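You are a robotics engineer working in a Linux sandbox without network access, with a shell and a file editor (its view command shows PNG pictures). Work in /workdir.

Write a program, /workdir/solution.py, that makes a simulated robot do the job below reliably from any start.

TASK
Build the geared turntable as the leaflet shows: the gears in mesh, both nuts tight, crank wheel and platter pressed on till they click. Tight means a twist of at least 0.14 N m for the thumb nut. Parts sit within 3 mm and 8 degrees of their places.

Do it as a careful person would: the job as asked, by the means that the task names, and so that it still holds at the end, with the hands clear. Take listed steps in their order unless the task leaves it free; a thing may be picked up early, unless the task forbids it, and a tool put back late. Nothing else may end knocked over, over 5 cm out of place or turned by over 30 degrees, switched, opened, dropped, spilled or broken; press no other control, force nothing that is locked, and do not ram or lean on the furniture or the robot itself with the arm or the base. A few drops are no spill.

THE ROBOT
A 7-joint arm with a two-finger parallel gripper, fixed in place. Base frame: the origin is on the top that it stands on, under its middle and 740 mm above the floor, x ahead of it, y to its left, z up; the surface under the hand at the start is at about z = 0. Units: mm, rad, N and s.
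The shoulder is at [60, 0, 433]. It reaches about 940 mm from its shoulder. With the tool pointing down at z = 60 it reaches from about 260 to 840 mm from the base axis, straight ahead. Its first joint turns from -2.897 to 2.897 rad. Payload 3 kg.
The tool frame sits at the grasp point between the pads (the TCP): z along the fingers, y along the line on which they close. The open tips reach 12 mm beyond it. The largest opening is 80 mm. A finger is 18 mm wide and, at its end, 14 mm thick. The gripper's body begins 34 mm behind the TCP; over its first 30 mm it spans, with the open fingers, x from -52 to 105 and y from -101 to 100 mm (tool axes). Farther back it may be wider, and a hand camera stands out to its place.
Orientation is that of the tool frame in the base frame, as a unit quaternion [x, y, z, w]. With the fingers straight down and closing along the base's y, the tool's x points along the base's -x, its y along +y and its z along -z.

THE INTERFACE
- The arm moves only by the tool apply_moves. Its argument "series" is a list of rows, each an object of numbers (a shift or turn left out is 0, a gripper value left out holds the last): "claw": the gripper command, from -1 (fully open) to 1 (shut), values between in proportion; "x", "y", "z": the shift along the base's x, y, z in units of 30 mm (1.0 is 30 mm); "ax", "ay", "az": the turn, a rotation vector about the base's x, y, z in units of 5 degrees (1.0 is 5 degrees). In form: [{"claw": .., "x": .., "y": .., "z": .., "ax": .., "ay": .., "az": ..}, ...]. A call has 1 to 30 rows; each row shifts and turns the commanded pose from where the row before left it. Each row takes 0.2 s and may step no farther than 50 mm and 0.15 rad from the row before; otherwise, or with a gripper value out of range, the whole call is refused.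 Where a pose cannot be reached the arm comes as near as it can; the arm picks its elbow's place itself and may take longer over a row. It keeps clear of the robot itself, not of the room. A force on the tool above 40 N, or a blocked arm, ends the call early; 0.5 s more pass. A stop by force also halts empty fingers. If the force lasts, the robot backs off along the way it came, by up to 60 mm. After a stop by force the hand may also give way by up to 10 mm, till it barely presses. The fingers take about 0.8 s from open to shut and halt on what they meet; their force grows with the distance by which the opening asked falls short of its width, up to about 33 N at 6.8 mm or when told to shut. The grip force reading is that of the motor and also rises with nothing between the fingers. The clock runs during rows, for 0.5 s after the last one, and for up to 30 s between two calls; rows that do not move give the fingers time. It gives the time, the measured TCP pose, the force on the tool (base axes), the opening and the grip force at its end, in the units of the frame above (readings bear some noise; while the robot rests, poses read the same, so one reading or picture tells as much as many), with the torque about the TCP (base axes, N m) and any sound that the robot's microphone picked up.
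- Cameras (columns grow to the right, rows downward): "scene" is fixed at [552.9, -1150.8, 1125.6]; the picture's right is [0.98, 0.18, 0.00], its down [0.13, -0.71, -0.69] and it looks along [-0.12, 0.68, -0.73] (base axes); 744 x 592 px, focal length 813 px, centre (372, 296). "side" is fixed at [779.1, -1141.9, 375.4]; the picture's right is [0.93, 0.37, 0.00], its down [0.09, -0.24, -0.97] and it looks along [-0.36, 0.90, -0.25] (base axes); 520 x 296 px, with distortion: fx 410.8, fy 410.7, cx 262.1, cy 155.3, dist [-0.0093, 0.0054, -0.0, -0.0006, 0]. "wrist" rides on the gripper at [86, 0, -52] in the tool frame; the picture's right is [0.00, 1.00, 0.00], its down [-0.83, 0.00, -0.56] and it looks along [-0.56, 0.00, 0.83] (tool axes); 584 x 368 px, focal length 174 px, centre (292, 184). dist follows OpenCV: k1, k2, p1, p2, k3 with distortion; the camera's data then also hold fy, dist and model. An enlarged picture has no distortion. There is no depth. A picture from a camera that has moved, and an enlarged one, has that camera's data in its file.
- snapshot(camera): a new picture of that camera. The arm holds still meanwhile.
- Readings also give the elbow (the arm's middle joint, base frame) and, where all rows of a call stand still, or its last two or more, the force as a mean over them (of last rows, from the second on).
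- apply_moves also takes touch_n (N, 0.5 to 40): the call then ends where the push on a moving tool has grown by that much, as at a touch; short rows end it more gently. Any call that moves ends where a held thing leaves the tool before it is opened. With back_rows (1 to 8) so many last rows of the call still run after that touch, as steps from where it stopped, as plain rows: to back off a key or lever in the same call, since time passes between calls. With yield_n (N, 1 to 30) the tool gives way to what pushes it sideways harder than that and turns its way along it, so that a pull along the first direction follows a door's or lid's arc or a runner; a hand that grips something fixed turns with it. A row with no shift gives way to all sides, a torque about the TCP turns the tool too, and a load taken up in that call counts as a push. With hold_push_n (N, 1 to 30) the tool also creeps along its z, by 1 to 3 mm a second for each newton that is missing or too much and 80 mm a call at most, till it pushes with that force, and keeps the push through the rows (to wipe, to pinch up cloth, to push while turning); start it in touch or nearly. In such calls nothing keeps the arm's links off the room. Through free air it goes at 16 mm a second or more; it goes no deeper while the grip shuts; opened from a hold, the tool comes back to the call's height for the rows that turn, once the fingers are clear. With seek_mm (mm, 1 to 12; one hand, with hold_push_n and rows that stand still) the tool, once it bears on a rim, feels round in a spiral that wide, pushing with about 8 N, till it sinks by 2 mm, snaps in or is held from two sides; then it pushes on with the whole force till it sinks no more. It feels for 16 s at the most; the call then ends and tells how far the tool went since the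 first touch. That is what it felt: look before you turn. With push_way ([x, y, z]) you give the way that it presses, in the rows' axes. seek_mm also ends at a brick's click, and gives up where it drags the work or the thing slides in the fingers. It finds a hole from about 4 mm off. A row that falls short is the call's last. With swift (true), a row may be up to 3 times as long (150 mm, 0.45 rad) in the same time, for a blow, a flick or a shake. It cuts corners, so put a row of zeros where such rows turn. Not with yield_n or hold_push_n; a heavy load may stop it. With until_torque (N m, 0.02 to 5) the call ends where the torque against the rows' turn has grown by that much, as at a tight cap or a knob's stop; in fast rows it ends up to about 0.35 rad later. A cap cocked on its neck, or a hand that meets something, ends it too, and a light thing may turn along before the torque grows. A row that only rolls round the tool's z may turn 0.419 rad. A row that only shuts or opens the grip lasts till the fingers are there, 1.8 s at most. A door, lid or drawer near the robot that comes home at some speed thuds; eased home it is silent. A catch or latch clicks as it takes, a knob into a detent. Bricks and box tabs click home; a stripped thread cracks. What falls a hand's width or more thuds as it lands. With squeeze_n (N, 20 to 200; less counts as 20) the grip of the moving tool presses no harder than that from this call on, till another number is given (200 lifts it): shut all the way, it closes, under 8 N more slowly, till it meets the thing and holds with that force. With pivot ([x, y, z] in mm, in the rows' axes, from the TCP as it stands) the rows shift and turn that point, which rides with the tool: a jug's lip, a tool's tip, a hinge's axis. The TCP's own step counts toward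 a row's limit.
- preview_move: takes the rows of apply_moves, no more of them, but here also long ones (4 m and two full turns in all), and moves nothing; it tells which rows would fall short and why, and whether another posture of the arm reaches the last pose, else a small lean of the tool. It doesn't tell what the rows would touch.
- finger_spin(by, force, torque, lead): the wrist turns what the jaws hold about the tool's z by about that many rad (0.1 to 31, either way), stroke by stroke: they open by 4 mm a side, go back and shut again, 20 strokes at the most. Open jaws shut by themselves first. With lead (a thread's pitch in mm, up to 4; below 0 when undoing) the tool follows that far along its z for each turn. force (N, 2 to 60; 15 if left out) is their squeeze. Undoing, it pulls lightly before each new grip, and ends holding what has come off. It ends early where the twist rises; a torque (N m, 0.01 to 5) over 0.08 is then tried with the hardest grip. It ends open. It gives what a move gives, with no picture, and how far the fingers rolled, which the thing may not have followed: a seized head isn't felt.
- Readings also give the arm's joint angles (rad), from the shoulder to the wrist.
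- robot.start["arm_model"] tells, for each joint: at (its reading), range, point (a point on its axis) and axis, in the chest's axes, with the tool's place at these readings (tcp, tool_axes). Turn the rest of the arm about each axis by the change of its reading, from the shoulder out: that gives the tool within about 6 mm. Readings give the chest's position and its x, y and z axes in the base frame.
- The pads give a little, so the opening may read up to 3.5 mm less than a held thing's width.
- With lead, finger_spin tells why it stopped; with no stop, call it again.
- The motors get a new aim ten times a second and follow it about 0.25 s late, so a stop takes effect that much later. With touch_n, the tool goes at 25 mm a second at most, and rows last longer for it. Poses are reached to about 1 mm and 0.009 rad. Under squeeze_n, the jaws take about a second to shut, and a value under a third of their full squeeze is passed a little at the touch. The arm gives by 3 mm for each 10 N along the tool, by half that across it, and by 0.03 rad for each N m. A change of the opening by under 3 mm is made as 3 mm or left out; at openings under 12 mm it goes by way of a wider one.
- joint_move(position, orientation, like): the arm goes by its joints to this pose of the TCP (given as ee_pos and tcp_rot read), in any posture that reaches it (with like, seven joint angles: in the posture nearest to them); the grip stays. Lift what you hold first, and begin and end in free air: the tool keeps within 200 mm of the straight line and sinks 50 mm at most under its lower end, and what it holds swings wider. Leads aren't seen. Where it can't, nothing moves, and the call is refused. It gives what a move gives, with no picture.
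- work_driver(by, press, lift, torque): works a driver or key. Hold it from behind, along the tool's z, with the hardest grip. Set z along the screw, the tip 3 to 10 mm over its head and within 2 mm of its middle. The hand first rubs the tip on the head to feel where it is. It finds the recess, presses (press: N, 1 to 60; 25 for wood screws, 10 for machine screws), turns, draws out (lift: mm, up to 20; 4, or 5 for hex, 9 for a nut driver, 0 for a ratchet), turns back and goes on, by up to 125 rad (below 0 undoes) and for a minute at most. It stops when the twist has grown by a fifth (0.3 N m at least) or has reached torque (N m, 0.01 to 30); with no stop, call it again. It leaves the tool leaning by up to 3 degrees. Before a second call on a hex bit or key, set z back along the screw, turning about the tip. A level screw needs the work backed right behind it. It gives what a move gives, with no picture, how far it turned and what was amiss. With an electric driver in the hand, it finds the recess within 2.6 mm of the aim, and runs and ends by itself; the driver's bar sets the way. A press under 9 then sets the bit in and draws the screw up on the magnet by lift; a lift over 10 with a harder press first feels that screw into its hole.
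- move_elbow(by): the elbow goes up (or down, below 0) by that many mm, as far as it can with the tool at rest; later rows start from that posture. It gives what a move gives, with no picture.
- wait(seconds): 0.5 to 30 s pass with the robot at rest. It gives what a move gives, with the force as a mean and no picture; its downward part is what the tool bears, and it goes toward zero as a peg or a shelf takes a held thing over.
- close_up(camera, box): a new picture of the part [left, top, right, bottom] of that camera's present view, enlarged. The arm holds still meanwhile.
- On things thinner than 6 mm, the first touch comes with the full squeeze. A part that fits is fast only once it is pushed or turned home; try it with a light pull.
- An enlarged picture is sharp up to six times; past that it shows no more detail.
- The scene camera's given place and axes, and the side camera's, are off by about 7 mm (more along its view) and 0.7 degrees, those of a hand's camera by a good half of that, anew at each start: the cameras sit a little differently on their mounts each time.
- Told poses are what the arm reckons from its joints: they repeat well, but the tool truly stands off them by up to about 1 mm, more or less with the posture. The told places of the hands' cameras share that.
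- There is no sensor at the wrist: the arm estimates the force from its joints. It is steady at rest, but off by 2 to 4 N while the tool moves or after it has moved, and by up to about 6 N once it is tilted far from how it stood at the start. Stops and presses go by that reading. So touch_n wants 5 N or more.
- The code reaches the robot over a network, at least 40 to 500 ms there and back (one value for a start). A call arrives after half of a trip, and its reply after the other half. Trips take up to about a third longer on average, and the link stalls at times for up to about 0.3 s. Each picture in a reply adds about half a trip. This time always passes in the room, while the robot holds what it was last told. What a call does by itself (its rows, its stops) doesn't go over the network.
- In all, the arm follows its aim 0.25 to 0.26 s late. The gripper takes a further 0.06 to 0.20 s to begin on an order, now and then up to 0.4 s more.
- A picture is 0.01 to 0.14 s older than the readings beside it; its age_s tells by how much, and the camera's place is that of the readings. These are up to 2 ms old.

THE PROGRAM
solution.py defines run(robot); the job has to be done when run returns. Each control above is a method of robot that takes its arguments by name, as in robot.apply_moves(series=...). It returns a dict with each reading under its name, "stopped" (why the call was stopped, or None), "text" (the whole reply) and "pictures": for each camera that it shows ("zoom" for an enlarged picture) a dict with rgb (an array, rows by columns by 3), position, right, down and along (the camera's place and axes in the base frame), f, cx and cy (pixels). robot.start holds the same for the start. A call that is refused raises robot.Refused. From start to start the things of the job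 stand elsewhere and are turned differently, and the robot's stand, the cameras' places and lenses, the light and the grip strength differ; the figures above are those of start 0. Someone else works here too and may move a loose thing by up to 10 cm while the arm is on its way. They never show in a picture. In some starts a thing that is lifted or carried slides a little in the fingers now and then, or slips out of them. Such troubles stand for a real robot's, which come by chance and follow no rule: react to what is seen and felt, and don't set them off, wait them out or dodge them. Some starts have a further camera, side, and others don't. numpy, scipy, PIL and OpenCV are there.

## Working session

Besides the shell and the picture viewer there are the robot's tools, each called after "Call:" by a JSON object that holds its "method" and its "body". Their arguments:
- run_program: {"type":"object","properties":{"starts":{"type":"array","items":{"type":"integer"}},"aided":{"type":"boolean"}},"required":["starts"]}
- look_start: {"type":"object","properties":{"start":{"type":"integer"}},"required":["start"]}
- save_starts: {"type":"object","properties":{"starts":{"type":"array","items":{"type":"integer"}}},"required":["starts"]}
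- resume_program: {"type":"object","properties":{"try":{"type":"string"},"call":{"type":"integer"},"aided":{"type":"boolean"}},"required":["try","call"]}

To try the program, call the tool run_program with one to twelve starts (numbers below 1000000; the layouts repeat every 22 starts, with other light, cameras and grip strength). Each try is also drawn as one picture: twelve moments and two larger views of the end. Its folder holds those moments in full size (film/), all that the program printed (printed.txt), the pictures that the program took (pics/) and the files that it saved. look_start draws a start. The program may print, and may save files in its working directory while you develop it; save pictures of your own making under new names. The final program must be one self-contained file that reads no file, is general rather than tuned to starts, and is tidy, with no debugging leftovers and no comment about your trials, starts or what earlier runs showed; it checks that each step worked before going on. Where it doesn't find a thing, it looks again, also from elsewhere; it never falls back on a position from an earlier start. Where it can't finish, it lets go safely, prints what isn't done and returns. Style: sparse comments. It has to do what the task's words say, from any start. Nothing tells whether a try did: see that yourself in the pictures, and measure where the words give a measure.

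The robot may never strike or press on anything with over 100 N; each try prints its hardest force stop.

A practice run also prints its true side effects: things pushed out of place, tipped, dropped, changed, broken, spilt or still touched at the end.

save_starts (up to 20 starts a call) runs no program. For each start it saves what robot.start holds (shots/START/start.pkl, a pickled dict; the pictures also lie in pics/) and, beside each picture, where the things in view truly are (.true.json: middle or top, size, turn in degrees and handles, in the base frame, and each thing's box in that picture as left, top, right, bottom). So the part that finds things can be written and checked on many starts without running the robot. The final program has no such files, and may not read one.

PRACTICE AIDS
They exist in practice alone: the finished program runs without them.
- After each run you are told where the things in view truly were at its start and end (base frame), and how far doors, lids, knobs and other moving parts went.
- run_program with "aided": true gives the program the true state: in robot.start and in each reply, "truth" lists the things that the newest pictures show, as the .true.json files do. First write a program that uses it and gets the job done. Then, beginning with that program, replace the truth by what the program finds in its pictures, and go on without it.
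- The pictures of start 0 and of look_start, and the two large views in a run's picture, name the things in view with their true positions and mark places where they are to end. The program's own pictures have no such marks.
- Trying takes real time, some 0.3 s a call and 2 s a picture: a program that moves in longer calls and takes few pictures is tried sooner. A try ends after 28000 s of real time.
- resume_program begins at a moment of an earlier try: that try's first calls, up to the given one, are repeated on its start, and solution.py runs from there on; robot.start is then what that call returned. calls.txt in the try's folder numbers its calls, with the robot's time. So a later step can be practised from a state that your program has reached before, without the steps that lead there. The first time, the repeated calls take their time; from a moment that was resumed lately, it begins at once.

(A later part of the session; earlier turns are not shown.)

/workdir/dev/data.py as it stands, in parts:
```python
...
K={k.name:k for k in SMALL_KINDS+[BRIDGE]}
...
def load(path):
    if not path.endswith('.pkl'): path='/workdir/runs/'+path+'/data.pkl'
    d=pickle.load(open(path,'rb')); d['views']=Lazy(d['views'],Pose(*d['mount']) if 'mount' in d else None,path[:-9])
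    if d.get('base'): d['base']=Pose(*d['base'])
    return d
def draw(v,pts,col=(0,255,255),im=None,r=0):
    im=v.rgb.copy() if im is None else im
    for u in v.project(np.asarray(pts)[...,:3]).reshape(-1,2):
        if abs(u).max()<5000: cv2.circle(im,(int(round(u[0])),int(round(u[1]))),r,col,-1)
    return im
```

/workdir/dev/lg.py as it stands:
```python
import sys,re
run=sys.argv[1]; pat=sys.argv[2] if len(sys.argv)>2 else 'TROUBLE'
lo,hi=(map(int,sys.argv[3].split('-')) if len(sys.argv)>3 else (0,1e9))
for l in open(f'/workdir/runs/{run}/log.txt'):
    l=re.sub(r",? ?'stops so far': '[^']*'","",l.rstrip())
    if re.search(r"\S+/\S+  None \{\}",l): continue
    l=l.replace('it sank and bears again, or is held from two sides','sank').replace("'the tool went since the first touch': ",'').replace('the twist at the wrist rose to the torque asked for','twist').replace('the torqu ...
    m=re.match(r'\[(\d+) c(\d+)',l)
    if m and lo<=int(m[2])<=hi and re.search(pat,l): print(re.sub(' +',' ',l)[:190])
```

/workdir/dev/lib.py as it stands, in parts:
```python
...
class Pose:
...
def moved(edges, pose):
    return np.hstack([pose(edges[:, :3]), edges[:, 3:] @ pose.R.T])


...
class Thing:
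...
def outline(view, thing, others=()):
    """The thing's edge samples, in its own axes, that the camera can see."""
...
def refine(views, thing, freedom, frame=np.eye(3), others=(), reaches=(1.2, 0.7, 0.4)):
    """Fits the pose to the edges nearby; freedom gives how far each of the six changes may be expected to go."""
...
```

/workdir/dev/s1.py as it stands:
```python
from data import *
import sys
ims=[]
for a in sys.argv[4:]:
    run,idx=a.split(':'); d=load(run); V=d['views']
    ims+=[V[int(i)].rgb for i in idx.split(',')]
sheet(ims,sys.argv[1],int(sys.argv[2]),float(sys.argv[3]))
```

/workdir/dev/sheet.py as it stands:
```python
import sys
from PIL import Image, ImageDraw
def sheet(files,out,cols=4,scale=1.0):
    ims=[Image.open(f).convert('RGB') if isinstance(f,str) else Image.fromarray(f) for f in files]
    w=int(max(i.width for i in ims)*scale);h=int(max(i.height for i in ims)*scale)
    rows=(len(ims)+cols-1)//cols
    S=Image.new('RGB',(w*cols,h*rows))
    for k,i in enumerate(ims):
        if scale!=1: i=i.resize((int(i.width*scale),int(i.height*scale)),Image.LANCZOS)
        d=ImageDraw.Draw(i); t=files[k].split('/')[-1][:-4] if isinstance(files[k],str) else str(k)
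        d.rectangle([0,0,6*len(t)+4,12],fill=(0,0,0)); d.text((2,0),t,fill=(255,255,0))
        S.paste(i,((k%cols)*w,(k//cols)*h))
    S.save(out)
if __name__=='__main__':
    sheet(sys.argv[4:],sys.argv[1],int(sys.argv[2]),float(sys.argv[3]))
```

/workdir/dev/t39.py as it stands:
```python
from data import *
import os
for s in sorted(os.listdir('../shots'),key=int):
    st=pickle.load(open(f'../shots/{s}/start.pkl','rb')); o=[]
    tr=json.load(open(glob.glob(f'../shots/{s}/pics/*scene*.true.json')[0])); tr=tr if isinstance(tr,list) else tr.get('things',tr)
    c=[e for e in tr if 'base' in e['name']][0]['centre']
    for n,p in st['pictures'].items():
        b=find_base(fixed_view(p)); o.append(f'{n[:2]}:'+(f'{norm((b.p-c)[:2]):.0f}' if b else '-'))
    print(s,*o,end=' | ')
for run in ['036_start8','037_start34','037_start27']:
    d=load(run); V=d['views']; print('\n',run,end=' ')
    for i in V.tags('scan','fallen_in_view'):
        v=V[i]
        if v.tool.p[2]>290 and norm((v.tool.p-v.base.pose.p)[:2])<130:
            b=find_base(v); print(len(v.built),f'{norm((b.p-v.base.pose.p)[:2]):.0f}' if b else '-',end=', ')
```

```bash
cd /workdir/dev; sed -i "s/c=\[e for e in tr if 'base' in e\['name'\]\]\[0\]\['centre'\]/c=([e for e in tr if 'base' in e['name']]+[dict(centre=[0,0,0])])[0]['centre']/" t39.py; python3 t39.py; python3 lg.py 037_start38 'DROPPED|EXAMINE|ASIDE|TROUBLE' | grep -v injected | cut -c1-150 | head -48; python3 s1.py /tmp/a.png 3 0.9 037_start22:327,328,329 037_start24:315,316,317
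```

```text
0 sc:500 wr:536 si:526 | 1 sc:13 wr:1 si:23 | 2 sc:595 wr:606 si:590 | 3 sc:11 wr:2 si:- | 4 sc:572 wr:600 si:- | 5 sc:12 wr:2 si:- | 6 sc:14 wr:6 si:- | 7 sc:14 wr:- si:- | 8 sc:554 wr:- si:- | 9 sc:6 wr:3 si:- | 10 sc:539 wr:- si:- | 11 sc:2 wr:3 si:- | 12 sc:500 wr:- si:- | 13 sc:17 wr:- si:- | 14 sc:4 wr:2 si:- | 15 sc:515 wr:513 si:- | 16 sc:513 wr:510 si:- | 17 sc:28 wr:4 si:- | 18 sc:550 wr:551 si:555 | 19 sc:610 wr:594 si:- | 20 sc:503 wr:- si:510 | 21 sc:497 wr:506 si:- | 1000 sc:555 wr:550 si:558 | 1001 sc:505 wr:504 si:- | 1002 sc:465 wr:- si:483 | 1003 sc:482 wr:484 si:- | 1004 sc:8 wr:10 si:- | 1005 sc:9 wr:5 si:7 | 1006 sc:511 wr:- si:- | 1007 sc:554 wr:- si:- | 1008 sc:556 wr:552 si:554 | 1009 sc:8 wr:6 si:- | 1010 sc:500 wr:505 si:- | 1011 sc:14 wr:6 si:6 | 1012 sc:524 wr:530 si:- | 1013 sc:34 wr:1 si:- | 1014 sc:580 wr:604 si:- | 1015 sc:7 wr:3 si:- | 1016 sc:12 wr:- si:10 | 1017 sc:507 wr:510 si:- | 1018 sc:8 wr:6 si:- | 1019 sc:12 wr:3 si:- | 
 036_start8 0 0, 0 1, 0 1, 0 1, 0 1, 0 1, 0 0, 0 0, 0 1, 0 1, 0 1, 0 1, 0 0, 0 -, 0 1, 0 1, 0 1, 0 1, 0 -, 0 -, 0 1, 0 1, 0 1, 0 1, 0 -, 0 -, 0 1, 0 2, 0 1, 0 1, 0 -, 0 -, 0 -, 0 -, 0 1, 0 1, 0 -, 0 -, 0 -, 0 -, 0 1, 0 1, 0 1, 0 1, 0 1, 0 1, 0 -, 0 -, 0 -, 0 -, 0 1, 0 0, 0 -, 0 -, 0 -, 0 -, 0 1, 0 1, 0 1, 0 1, 0 1, 0 1, 0 1, 0 1, 
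 037_start34 0 1, 10 -, 10 -, 10 -, 10 -, 12 -, 
 037_start27 0 1, 0 1, 1 2, 1 1, 1 0, 1 0, 7 1, 8 -, 8 -, 8 -, 8 -, 8 -, 8 -, 9 0, 9 0, 9 -, 9 1, 13 -, 14 -, 14 0, 14 -, 14 1, 14 0, 14 1, 14 1, 14 1, 14 1, [121 c114 v68] DROPPED thrust bearing carry at [275. 434. 91.] base[ 51. -118.]
[270 c231 v100] DROPPED thrust bearing carry at [169. 578. 90.] base[78. 59.]
[509 c416 v154] DROPPED drive gear carry at [130. 392. 109.] base[-82. -45.]
[680 c549 v192] TROUBLE the double gear is no longer there @pick<fetch<build
[717 c577 v200] TROUBLE the double gear is no longer there @pick<fetch<build
[746 c601 v210] TROUBLE the arm was stopped (stopped in row 19: the arm was blocked (arm near the robot's body); the commanded pose is now the measure
[753 c604 v211] EXAMINE double gear at [-27. 255. 10.] -> [-23.4 254.6 13.5] ax[-0.07 -0.61 -0.79] m0.70 Terr[2.6 0.6 4.5] y-158 t0
[788 c616 v211] TROUBLE the double gear is not in the fingers @grip<rescue<recover<build
[822 c641 v221] TROUBLE the arm was stopped (stopped in row 20: the arm was blocked (arm near the robot's body); the commanded pose is now the measure
[830 c645 v222] EXAMINE double gear at [-24. 250. 10.] -> [-18.5 254.2 21.6] ax[-0.55 -0.73 -0.41] m0.68 Terr[ 4.5 5.2 12.6] y-162 t0
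[858 c653 v222] TROUBLE the double gear is not in the fingers @grip<rescue<recover<build
[879 c670 v228] TROUBLE the double gear can't be reached @first_in_reach<line_up<pick<fetch<build
[898 c684 v237] TROUBLE the double gear can't be reached @first_in_reach<line_up<pick<fetch<build
[931 c708 v249] EXAMINE double gear at [-33. 257. 10.] -> [-31.7 255.5 7.4] ax[0.01 0. 1. ] m0.72 Terr[ 0.3 0.5 -1.6] y-154 t0
[984 c734 v249] ASIDE [382. 453. -1.]
[1021 c763 v261] DROPPED double gear carry at [222. 493. 98.] base[ 56. -38.]
[1058 c798 v277] TROUBLE the fingers met something @close_in<pick<fetch<build
[1088 c824 v289] EXAMINE double gear at [286. 489. 10.] -> [287.1 489.7 8.3] ax[0.03 0.05 1. ] m0.95 Terr[ 0.1 0.7 -0.7] y166 t0
[1120 c842 v289] ASIDE [339. 495. -1.]
[1203 c909 v313] DROPPED platter gear lift at [ 18. 344. 75.] base[-195. 1.]
[1314 c991 v334] ASIDE [396. 552. -1.]
[1391 c1053 v363] EXAMINE pillar at [206. 565. 10.] -> None
[1413 c1062 v366] EXAMINE pillar at [109. 463. 10.] -> None
[1435 c1071 v369] EXAMINE pillar at [291. 556. 10.] -> [292.2 556.9 5.9] ax[-0.13 0.99 -0.01] m0.70 Terr[ 0.2 -0.1 -1.1] y-173 t90
[1480 c1091 v369] ASIDE [326. 509. -0.]
[1572 c1162 v392] DROPPED bridge carry at [143. 495. 92.] base[ 2. 19.]
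[1592 c1184 v404] TROUBLE the bridge can't be reached @first_in_reach<line_up<pick<fetch<build
[1619 c1205 v416] EXAMINE bridge at [ 98. 528. 10.] -> [104.2 533.6 2.2] ax[-0.01 0.01 1. ] m0.78 Terr[ 0.2 -0.4 -0.8] y38 t0
[1619 c1205 v416] TROUBLE the bridge can't be reached @first_in_reach<rescue<recover<build
[1641 c1217 v423] TROUBLE the bridge can't be reached @first_in_reach<line_up<pick<fetch<build
[1667 c1236 v433] EXAMINE bridge at [ 98. 529. 10.] -> [103.9 533.6 2.2] ax[-0.01 0. 1. ] m0.79 Terr[-0.1 -0.4 -0.8] y38 t0
[1667 c1236 v433] TROUBLE the bridge can't be reached @first_in_reach<rescue<recover<build
[1689 c1246 v438] TROUBLE the bridge can't be reached @first_in_reach<line_up<pick<fetch<build
[1715 c1265 v448] EXAMINE bridge at [ 99. 529. 10.] -> [103.9 533.7 2.2] ax[-0.01 0.01 1. ] m0.80 Terr[-0.1 -0.3 -0.8] y38 t0
[1715 c1265 v448] TROUBLE the bridge can't be reached @first_in_reach<rescue<recover<build
[1738 c1276 v454] TROUBLE the bridge can't be reached @first_in_reach<line_up<pick<fetch<build
[1758 c1300 v471] TROUBLE the bridge can't be reached @first_in_reach<line_up<pick<fetch<build
[1776 c1313 v480] TROUBLE the bridge can't be reached @first_in_reach<line_up<pick<fetch<build
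[1796 c1337 v497] TROUBLE the bridge can't be reached @first_in_reach<line_up<pick<fetch<build
[1813 c1349 v505] TROUBLE the bridge can't be reached @first_in_reach<line_up<pick<fetch<build
```

View /tmp/a.png

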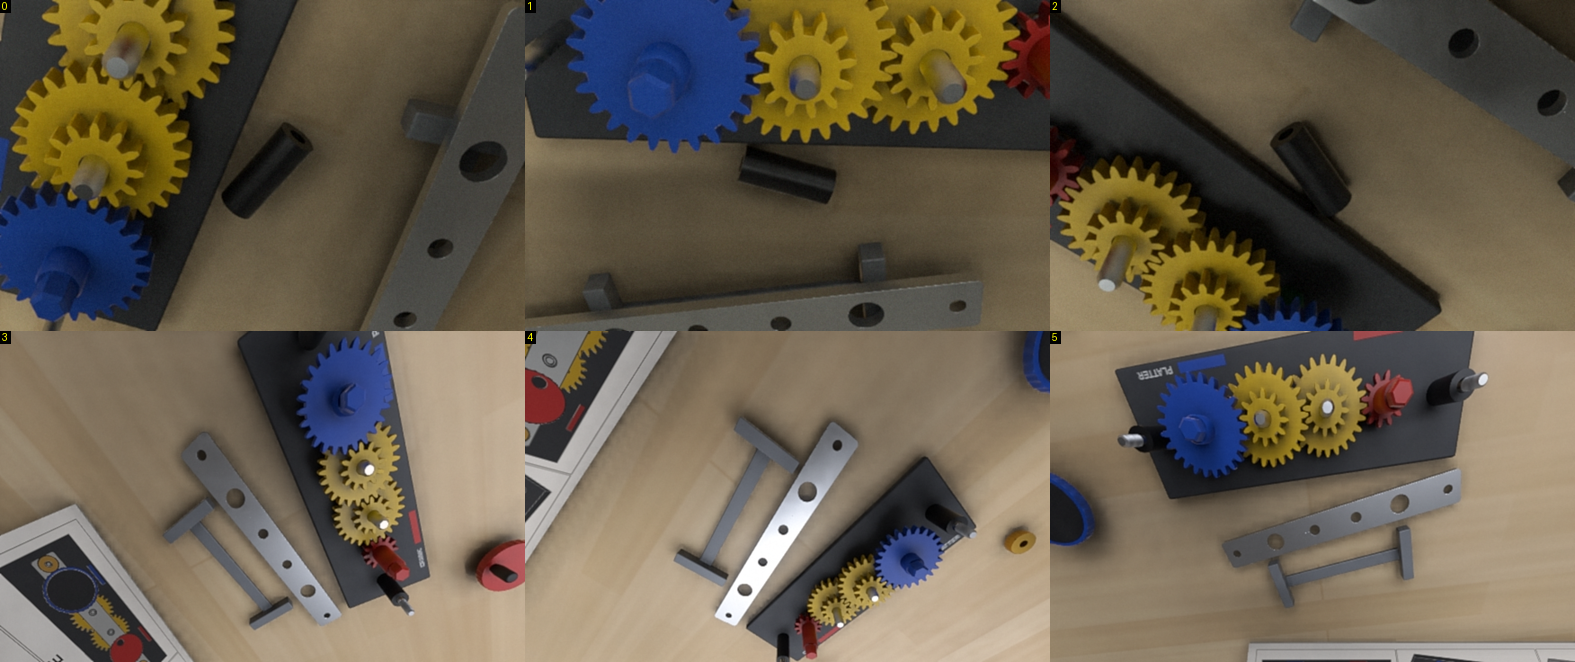

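```bash
cd /workdir/dev; python3 lg.py 037_start38 '.' 500-735 | grep -v "preview" | cut -c1-170 | head -44; python3 lg.py 037_start38 'preview' 500-735 | wc -l;  python3 lg.py 037_start38 'preview' 500-735 | head -3
```

```text
[617 c505 v179] LINEUP double gear [-47.1 455.8 -0.8] t[0. 0.] y9.4 m0.79 lean0 plainTrue Terr[-0.1 -0.2 -1.3] y-51 t0
[629 c512 v181] hand [-0.5 0.2 21.8] t[ 0.2 -0.2] y-112.8 m0.78 was [-0.3 0. 21.9] w26.3 Terr[ 0. 0.1 -1.5] y-51 t0
[632 c514 v182] hand [-1.1 0.1 22.3] t[-0.2 0.1] y-112.4 m0.78 was [-0.5 0.2 21.8] w26.3 Terr[ 0.1 0.7 -1.5] y-51 t0
[637 c518 v183] hand [-0.4 0.2 21.8] t[ 0.1 -0.3] y-112.9 m0.76 was [-0.5 0.2 21.8] w26.3 Terr[ 0.4 0.6 -1.2] y-75 t0
[637 c519 v184] base0 [-0.14 -0.04] 0.02 m0.60
[644 c522 v184] lower 49: -0.3 F3
[649 c523 v184] lower 17: 0.7 F-1
[650 c524 v184] press 17.0: 0.2 F1/12
[660 c531 v185] base6 [0.28 0.07] -0.06 m0.69
[660 c532 v186] INSPECT double gear [-0.39 -0.17 1.04] y44.6 m0.80 Terr[-0.4 0.4 -0.1] y-75 t0
[663 c535 v187] base6 [-0.23 -0.14] 0.03 m0.71
[663 c536 v187] grasp [-26. 259. 24.] z[-0. -0.5 -0.87] open40
[669 c544 v191] LINEUP double gear [-26.4 254. -0.8] t[0. 0.] y22.1 m0.86 lean30 plainFalse Terr[ 0.6 0. -1.3] y-158 t0
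[680 c549 v192] TROUBLE the double gear is no longer there @pick<fetch<build
[690 c555 v192] let_go/free_hand move_elbow None {'out of reach, approached as far as the arm can': 'row 1'} p[-26.4 257.8 111.4] F[-2. 1. 2.] w80.1
[694 c562 v196] TRUE [([-27.0, 254.0, 9.0], 0), ([143.0, 467.0, 26.0], 0)] count1 [0.86]
[694 c562 v196] RECOVERED
[701 c565 v197] base6 [ 0.01 -0.09] 0.02 m0.69
[701 c566 v197] grasp [-26. 258. 24.] z[-0. -0.5 -0.87] open40
[707 c572 v199] LINEUP double gear [-26.6 254.2 -1. ] t[0. 0.] y22.2 m0.85 lean30 plainFalse Terr[ 0.4 0.2 -1.5] y-158 t0
[717 c577 v200] TROUBLE the double gear is no longer there @pick<fetch<build
[729 c591 v206] TRUE [([-26.0, 254.0, 9.0], 0), ([143.0, 467.0, 26.0], 0)] count1 [0.85]
[746 c601 v210] line/move row 19: the arm was blocked (arm near the robot's body) p[-40.7 266. 131.9] F[-2. 1. 2.] w80.1
[746 c601 v210] TROUBLE the arm was stopped (stopped in row 19: the arm was blocked (arm near the robot's body); the commanded pose is now the measured one) @move<travel<
[753 c604 v211] EXAMINE double gear at [-27. 255. 10.] -> [-23.4 254.6 13.5] ax[-0.07 -0.61 -0.79] m0.70 Terr[2.6 0.6 4.5] y-158 t0
[753 c605 v211] grasp [-22. 262. 18.] z[-0.03 -0.38 -0.92] open66
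[788 c616 v211] TROUBLE the double gear is not in the fingers @grip<rescue<recover<build
[798 c622 v211] let_go/free_hand move_elbow None {'out of reach, approached as far as the arm can': 'row 1'} p[-21.7 262.7 111.8] F[-2. 0. 0.] w80.1
[804 c631 v217] TRUE [([-23.0, 249.0, 9.0], 0), ([143.0, 467.0, 26.0], 0)] count0 []
[822 c641 v221] line/move row 20: the arm was blocked (arm near the robot's body) p[-40.6 266.5 131.8] F[-1. 3. -0.] w80.1
[822 c641 v221] TROUBLE the arm was stopped (stopped in row 20: the arm was blocked (arm near the robot's body); the commanded pose is now the measured one) @move<travel<
[830 c645 v222] EXAMINE double gear at [-24. 250. 10.] -> [-18.5 254.2 21.6] ax[-0.55 -0.73 -0.41] m0.68 Terr[ 4.5 5.2 12.6] y-162 t0
[830 c646 v222] grasp [-15. 256. 30.] z[-0.53 -0.51 -0.67] open66
[858 c653 v222] TROUBLE the double gear is not in the fingers @grip<rescue<recover<build
[868 c659 v222] let_go/free_hand move_elbow None {'out of reach, approached as far as the arm can': 'row 1'} p[-15.1 256.4 111.4] F[-3. 1. -0.] w80.1
[872 c667 v227] TRUE [([-32.0, 255.0, 9.0], 0), ([143.0, 467.0, 26.0], 0)] count1 [0.78]
[872 c667 v227] RECOVERED
[879 c670 v228] base6 [0.05 0.03] -0.11 m0.70
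[879 c670 v228] TROUBLE the double gear can't be reached @first_in_reach<line_up<pick<fetch<build
[890 c681 v236] TRUE [([-32.0, 255.0, 9.0], 0), ([143.0, 467.0, 26.0], 0)] count1 [0.78]
[890 c681 v236] RECOVERED
[898 c684 v237] base6 [0.01 0.32] 0.03 m0.71
[898 c684 v237] TROUBLE the double gear can't be reached @first_in_reach<line_up<pick<fetch<build
[908 c694 v244] TRUE [([-32.0, 255.0, 9.0], 0), ([143.0, 467.0, 26.0], 0)] count1 [0.78]
1
[908 c697 v246] preview would fall short: row 4, 5 (row 4: the arm would meet the robot's body; short by 21.0 mm and 0.035 rad; another posture of the arm reaches the last pose) q[ 1.28 -0.0
```

```bash
cd /workdir/dev; python3 lg.py 037_start27 'DROPPED|EXAMINE|ASIDE|TROUBLE|grasp|TRUE' | grep -v injected | cut -c1-170 | tail -60
```

```text
[2035 c1280 v393] EXAMINE platter at [644. -14. 10.] -> [643.3 -13.5 11.6] ax[ 0.07 -0.02 -1. ] m0.94 Terr[-0.7 0.5 1.6] y-146 t180
[2035 c1281 v393] grasp [644. -14. 14.] z[-0.02 0. -1. ] open71
[2082 c1290 v393] grasp [656. -5. 29.] z[-0.43 0.75 -0.5 ] open71
[2099 c1299 v393] ASIDE [659. -10. 34.]
[2104 c1310 v401] TRUE [([554.0, 130.0, 49.0], 0), ([647.0, 13.0, 10.0], 180)] count0 []
[2126 c1321 v406] EXAMINE platter at [646. 13. 10.] -> [645.8 13. 11.1] ax[ 0.08 -0. -1. ] m0.94 Terr[-1.2 -0. 1.1] y173 t180
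[2126 c1322 v406] grasp [642. 13. 14.] z[-0.01 -0.01 -1. ] open71
[2174 c1337 v406] grasp [638. 18. 33.] z[-0.08 0.86 -0.5 ] open71
[2193 c1345 v406] ASIDE [639. 10. 34.]
[2199 c1357 v415] TRUE [([554.0, 130.0, 49.0], 0), ([637.0, 37.0, 10.0], 180)] count0 []
[2235 c1380 v428] EXAMINE platter at [635. 38. 10.] -> [636.4 36.4 11.5] ax[ 0.07 0.02 -1. ] m0.93 Terr[-0.6 -0.6 1.5] y87 t180
[2235 c1381 v428] grasp [633. 37. 15.] z[-0.02 0.03 -1. ] open71
[2283 c1391 v428] grasp [640. 17. 33.] z[ 0.12 0.86 -0.5 ] open71
[2300 c1399 v428] ASIDE [639. 10. 34.]
[2306 c1414 v440] TRUE [([554.0, 130.0, 49.0], 0), ([644.0, 40.0, 10.0], 180)] count0 []
[2330 c1425 v445] EXAMINE platter at [643. 40. 10.] -> [642.2 40.2 11.5] ax[ 0.09 0.01 -1. ] m0.92 Terr[-1.8 0.2 1.5] y-6 t180
[2330 c1426 v445] grasp [643. 40. 13.] z[-0. 0. -1.] open71
[2378 c1436 v445] grasp [639. 16. 29.] z[-0.03 0.87 -0.5 ] open71
[2395 c1444 v445] ASIDE [639. 10. 34.]
[2400 c1456 v454] TRUE [([554.0, 130.0, 49.0], 0), ([633.0, 41.0, 10.0], 180)] count0 []
[2423 c1467 v459] EXAMINE platter at [633. 42. 10.] -> [632.5 40.7 11.8] ax[ 0.05 0.02 -1. ] m0.92 Terr[-0.5 -0.3 1.8] y-97 t180
[2423 c1468 v459] grasp [629. 41. 15.] z[-0.03 0.03 -1. ] open71
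[2470 c1478 v459] grasp [640. 17. 33.] z[ 0.11 0.86 -0.5 ] open71
[2487 c1486 v459] ASIDE [639. 10. 34.]
[2495 c1500 v469] TRUE [([554.0, 130.0, 49.0], 0), ([645.0, 33.0, 10.0], 180)] count0 []
[2518 c1511 v474] EXAMINE platter at [645. 34. 10.] -> [643.5 33. 11.6] ax[ 0.08 -0.01 -1. ] m0.92 Terr[-1.5 -0. 1.6] y171 t180
[2518 c1512 v474] grasp [644. 33. 14.] z[-0. -0.01 -1. ] open71
[2566 c1522 v474] grasp [639. 16. 29.] z[ 0.09 0.86 -0.5 ] open71
[2582 c1530 v474] ASIDE [639. 10. 34.]
[2590 c1543 v483] TRUE [([554.0, 130.0, 49.0], 0), ([646.0, 38.0, 10.0], 180)] count0 []
[2630 c1570 v500] EXAMINE platter at [665. 41. 10.] -> [644.9 39. 11.7] ax[ 0.06 -0.04 -1. ] m0.91 Terr[-1.1 1. 1.7] y75 t180
[2630 c1571 v500] grasp [645. 39. 13.] z[-0.01 0.01 -1. ] open71
[2678 c1581 v500] grasp [638. 16. 29.] z[-0.15 0.85 -0.5 ] open71
[2682 c1583 v500] TROUBLE the arm was stopped (stopped in row 12: the held thing left the tool; the commanded pose is now the measured one) @move<travel<set_aside<rescue<
[2697 c1598 v506] TRUE [([554.0, 130.0, 49.0], 0), ([638.0, 27.0, 10.0], 180)] count0 []
[2717 c1609 v511] EXAMINE platter at [637. 26. 10.] -> [637. 26.4 11.2] ax[ 0.06 0.02 -1. ] m0.92 Terr[-1. -0.6 1.2] y24 t180
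[2717 c1610 v511] grasp [641. 27. 14.] z[-0.03 0.01 -1. ] open71
[2768 c1624 v511] grasp [639. 13. 27.] z[-0.07 0.86 -0.5 ] open71
[2786 c1632 v511] ASIDE [639. 10. 35.]
[2792 c1643 v519] TRUE [([554.0, 130.0, 49.0], 0), ([639.0, 38.0, 10.0], 180)] count0 []
[2844 c1683 v545] EXAMINE platter at [662. 42. 10.] -> [638.5 37.5 11.9] ax[ 0.05 0.04 -1. ] m0.91 Terr[-0.5 -0.5 1.9] y-66 t180
[2844 c1684 v545] grasp [636. 34. 24.] z[ 0. -0.03 -1. ] open34
[2894 c1697 v545] grasp [679. 30. 38.] z[ 0.14 -0.85 -0.5 ] open34
[2911 c1705 v545] ASIDE [679. 30. 34.]
[2917 c1717 v554] TRUE [([554.0, 130.0, 49.0], 0), ([682.0, 1.0, 10.0], 180)] count0 []
[2939 c1728 v559] EXAMINE platter at [682. 2. 10.] -> [681.1 1.3 11.6] ax[ 0.06 -0.01 -1. ] m0.92 Terr[-0.9 0.3 1.6] y-26 t180
[2939 c1729 v559] grasp [682. 1. 13.] z[-0.02 0. -1. ] open71
[2989 c1741 v559] grasp [680. 16. 29.] z[ 0.15 0.85 -0.5 ] open71
[3006 c1749 v559] ASIDE [679. 10. 34.]
[3012 c1756 v563] TRUE [([554.0, 130.0, 49.0], 0), ([685.0, 38.0, 10.0], 180)] count0 []
[3031 c1767 v568] EXAMINE platter at [684. 39. 10.] -> [684. 38. 11.6] ax[ 0.07 0.03 -1. ] m0.93 Terr[-1. -0. 1.6] y-121 t180
[3031 c1768 v568] grasp [684. 38. 13.] z[-0.01 -0. -1. ] open71
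[3081 c1778 v568] grasp [677. 24. 29.] z[-0.31 -0.81 -0.5 ] open71
[3096 c1786 v568] ASIDE [679. 30. 34.]
[3101 c1798 v577] TRUE [([554.0, 130.0, 49.0], 0), ([670.0, 4.0, 10.0], 180)] count0 []
[3124 c1809 v582] EXAMINE platter at [670. 4. 10.] -> [669.1 3.2 11.3] ax[ 0.09 0.02 -1. ] m0.92 Terr[-0.9 -0.8 1.3] y-79 t180
[3124 c1810 v582] grasp [673. 4. 14.] z[ 0. -0.01 -1. ] open71
[3172 c1820 v582] grasp [657. 6. 27.] z[-0.41 -0.76 -0.5 ] open71
[3188 c1828 v582] ASIDE [659. 10. 35.]
[3193 c1839 v590] TRUE [([554.0, 130.0, 49.0], 0), ([649.0, -9.0, 10.0], 180)] count0 []
```

```bash
cd /workdir/dev; cat > t40.py <<'E'
from data import *
d=load('037_start38'); V=d['views']; ims=[]
for a,b in ((190,191),(198,199)):
    above,beside=V[a],V[b]; print(above.tag,beside.tag,beside.tool.p,beside.width)
    th=[Thing(K[n],Pose(p,R)) for n,p,R in beside.e['loose'] if n=='double gear'][0]
    fr=np.array([3,3,1.5,0,0,0.1])
    fit=refine([above,beside],th,fr,reaches=(2,1.2,.7,.4)); f2=refine([beside],fit,fr/20); f3=refine([beside],fit,fr)
    print(th.pose.p,fit.pose.p,fit.merit,f2.merit,f3.pose.p,f3.merit,len(outline(beside,fit)),len(fit.kind.edges))
    ims+=[draw(v,moved(outline(v,fit),fit.pose),(255,0,0)) for v in (above,beside)]
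sheet(ims,'/tmp/a.png',2,1.3)
E
python3 t40.py; cat main3.py main4.py | cut -c1-220; cat state.py | head -30
```

```text
line_up pick [-26.4 257.8  23.6] 40.3
[-26.38 254.03  -0.83] [-26.38 254.05  -1.32] 0.4774264270971519 0.04482386593497823 [-26.39 254.89  -2.55] 0.0486950044074403 204 237
line_up pick [-26.4 258.4  23.3] 40.0
[-26.59 254.24  -0.99] [-26.58 254.3   -1.88] 0.5266158578063806 0.13880806622896696 [-26.14 253.97  -1.4 ] 0.1563745213319878 203 237
STARTS={483:0,457:1,465:2,426:3,485:4,432:5,551:6,121:7,107:8,505:9,269:10,506:11,6:12,547:13,444:14,493:15,59:16,484:17,238:18,447:19,228:20,362:21}
PLAN={9:'nuts',3:'nuts',14:'nuts',15:[LONG_SPACER,BEARING,DRIVE_GEAR],16:[PILLAR,NUT,CRANK],17:[DOUBLE_GEAR,SHORT_SPACER,PLATTER_GEAR]}
def drop_test(b,kind,rng):
    arm,room=b.arm,b.room
    b.workplace=b.seat(STEPS[0]); b.searched=[]
    b.fetch(kind)
    over=room.base.pose([rng.uniform(-150,150),rng.uniform(-110,-50),0])
    b.travel(b.tool_for(at_height(over,85),b.home_heading()))
    lean=rng.choice([25,45])*DEG
    b.move(Pose(arm.aim.p,tool_axes(split(arm.aim.R)[0]+0.3,lean)),rest=1)
    arm.open_to(80); arm.call('wait',seconds=1.5); b.held=None
    LOG('DROPPED '+kind.name)
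    for attempt in range(4):
        try:
            b.recover(kind,attempt==2)
            LOG(f'TRUE '+str([(e['centre'],e['tilt'],e['yaw']) for e in TRUTH[0] if kind.name in e['name']]))
            if b.count(kind)>=sum(s.kind is kind for s in STEPS):
                b.overlook(arm.pose.p); b.scan()
                LOG(f'RESCUED {kind.name} {b.count(kind)} '+str([(e['centre'],e['tilt'],e['yaw']) for e in TRUTH[0] if kind.name in e['name']]))
                if b.count(kind)>=sum(s.kind is kind for s in STEPS): return
        except Trouble: pass
    LOG('GAVE UP '+kind.name)
def run(robot):
    b=B[0]=Builder(Proxy(robot)); n=STARTS[int(robot.start['ee_pos'][0])]; plan=PLAN[n]; rng=np.random.default_rng(n)
    try:
        b.survey()
        if plan=='nuts':
            for step in STEPS[8:13]: b.build(step)
            for step in STEPS[11:13]:
                b.view_seat(step); b.take_again(step,b.inspect(step)); b.drive_home(step)
        else:
            for kind in plan:
                try: drop_test(b,kind,rng)
                except Trouble: pass
        b.withdraw()
    except Exception: print(traceback.format_exc()[-900:])
    print(len(b.room.built),'built; troubles',sum('TROUBLE' in l for l in LOGS),'t',b.arm.reply['time'])
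    dump(b)
STARTS={483:0,457:1,465:2,426:3,485:4,432:5,551:6,121:7,107:8,505:9,269:10,506:11,6:12,547:13,444:14,493:15,59:16,484:17,238:18,447:19,228:20,362:21}
DROP_ONLY={1:[3,8,4,13,2,10,5,11],2:[8,4,14,3,10,0,7,11],5:[4,3,10,8,13,2,14,5],8:[8,3,4,2,7,14,10,11],10:[3,4,8,13,10,11,2,5],12:[4,8,3,14,2,13,0,10]}
ARMED=[None]
class Done(Exception): pass
class Inj(Proxy):
    def apply_moves(s,**k):
        rows=k['series']; f=Proxy.__getattr__(s,'apply_moves')
        if ARMED[0] is not None and len(rows)>5 and sum(abs(r.get('x',0))+abs(r.get('y',0)) for r in rows)>1:
            n=min(ARMED[0],len(rows)-4); ARMED[0]=None
            rows=[dict(r) for r in rows[:n+3]]; rows[n]['claw']=-0.6 if B[0].arm.width<50 else -1
            arm=B[0].arm; arm.read(f(series=rows)); arm.aim=arm.pose; LOG('DROPPED '+B[0].held.kind.name+f' at {arm.pose.p.round()}'); B[0].held=None
            raise Trouble('injected')
        return f(**k)
def truths(kind): return str([(e['centre'],e['tilt']) for e in TRUTH[0] or [] if kind.name in e['name'] or e['tilt']>10 and 'leaf' not in e['name']])
_scan=Bench.scan
def scan(s,*a):
    _scan(s,*a)
    if sys._getframe(1).f_code.co_name in('recover','rescue'): LOG(f'  TRUE {truths(CUR[0].kind)} count{s.count(CUR[0].kind)} '+str([round(float(t.merit),2) for t in s.room.loose if t.kind is CUR[0].kind]))
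Bench.scan=scan
CUR=[None]
def run(robot):
    b=B[0]=Builder(Inj(robot)); n=STARTS[int(robot.start['ee_pos'][0])]; rng=np.random.default_rng(n+SEED)
    todo=set(); only=n in DROP_ONLY; thread=b.thread_on
    def thread_on(step):
        if id(step) in todo: todo.remove(id(step)); ARMED[0]=int(rng.integers(2,9))
        elif only: b.set_aside(); raise Done()
        thread(step)
    b.thread_on=thread_on
    try:
        b.survey()
        if only:
            b.inspect=lambda step: None
            for k in DROP_ONLY[n]:
                step=CUR[0]=STEPS[k]; todo.add(id(step)); b.wanted_yaw=lambda step:(None,None)
                try: b.build(step)
                except Done: LOG(f'OK {step.kind.name} {b.count(step.kind)}')
                except Trouble: LOG('GAVE UP '+step.kind.name); b.free_hand()
        else:
            todo|={id(STEPS[k]) for k in rng.choice(15,2,replace=False)}
            for step in STEPS: CUR[0]=step; b.build(step)
        b.withdraw()
    except Exception: print(traceback.format_exc()[-700:])
    print(len(b.room.built),'built; troubles',sum('TROUBLE' in l for l in LOGS),'t',b.arm.reply['time'])
    dump(b)
SEED=0
import sys,pickle,numpy as np
d=pickle.load(open(sys.argv[1]+'/data.pkl','rb'))
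def P(t): return f'Pose(np.array({t[-2].tolist()}),np.array({t[-1].tolist()}))'
s='def restore(robot):\n    revive(robot); b=B[0]=Builder(robot); r=b.room; K={k.name:k for k in SMALL_KINDS+[BRIDGE]}\n'
s+=f"    b.eyes.mount={P(d['mount'])}\n    r.base=Thing(BASE,{P(d['base'])})\n    r.leaflet={P(d['leaflet'])}\n"
for key in('loose','built'):
    s+=f"    r.{key}=["+','.join(f'Thing(K[{t[0]!r}],{P(t)})' for t in d[key])+']\n'
s+='    return b\n'
open('/workdir/dev/st.py','w').write(s)
```

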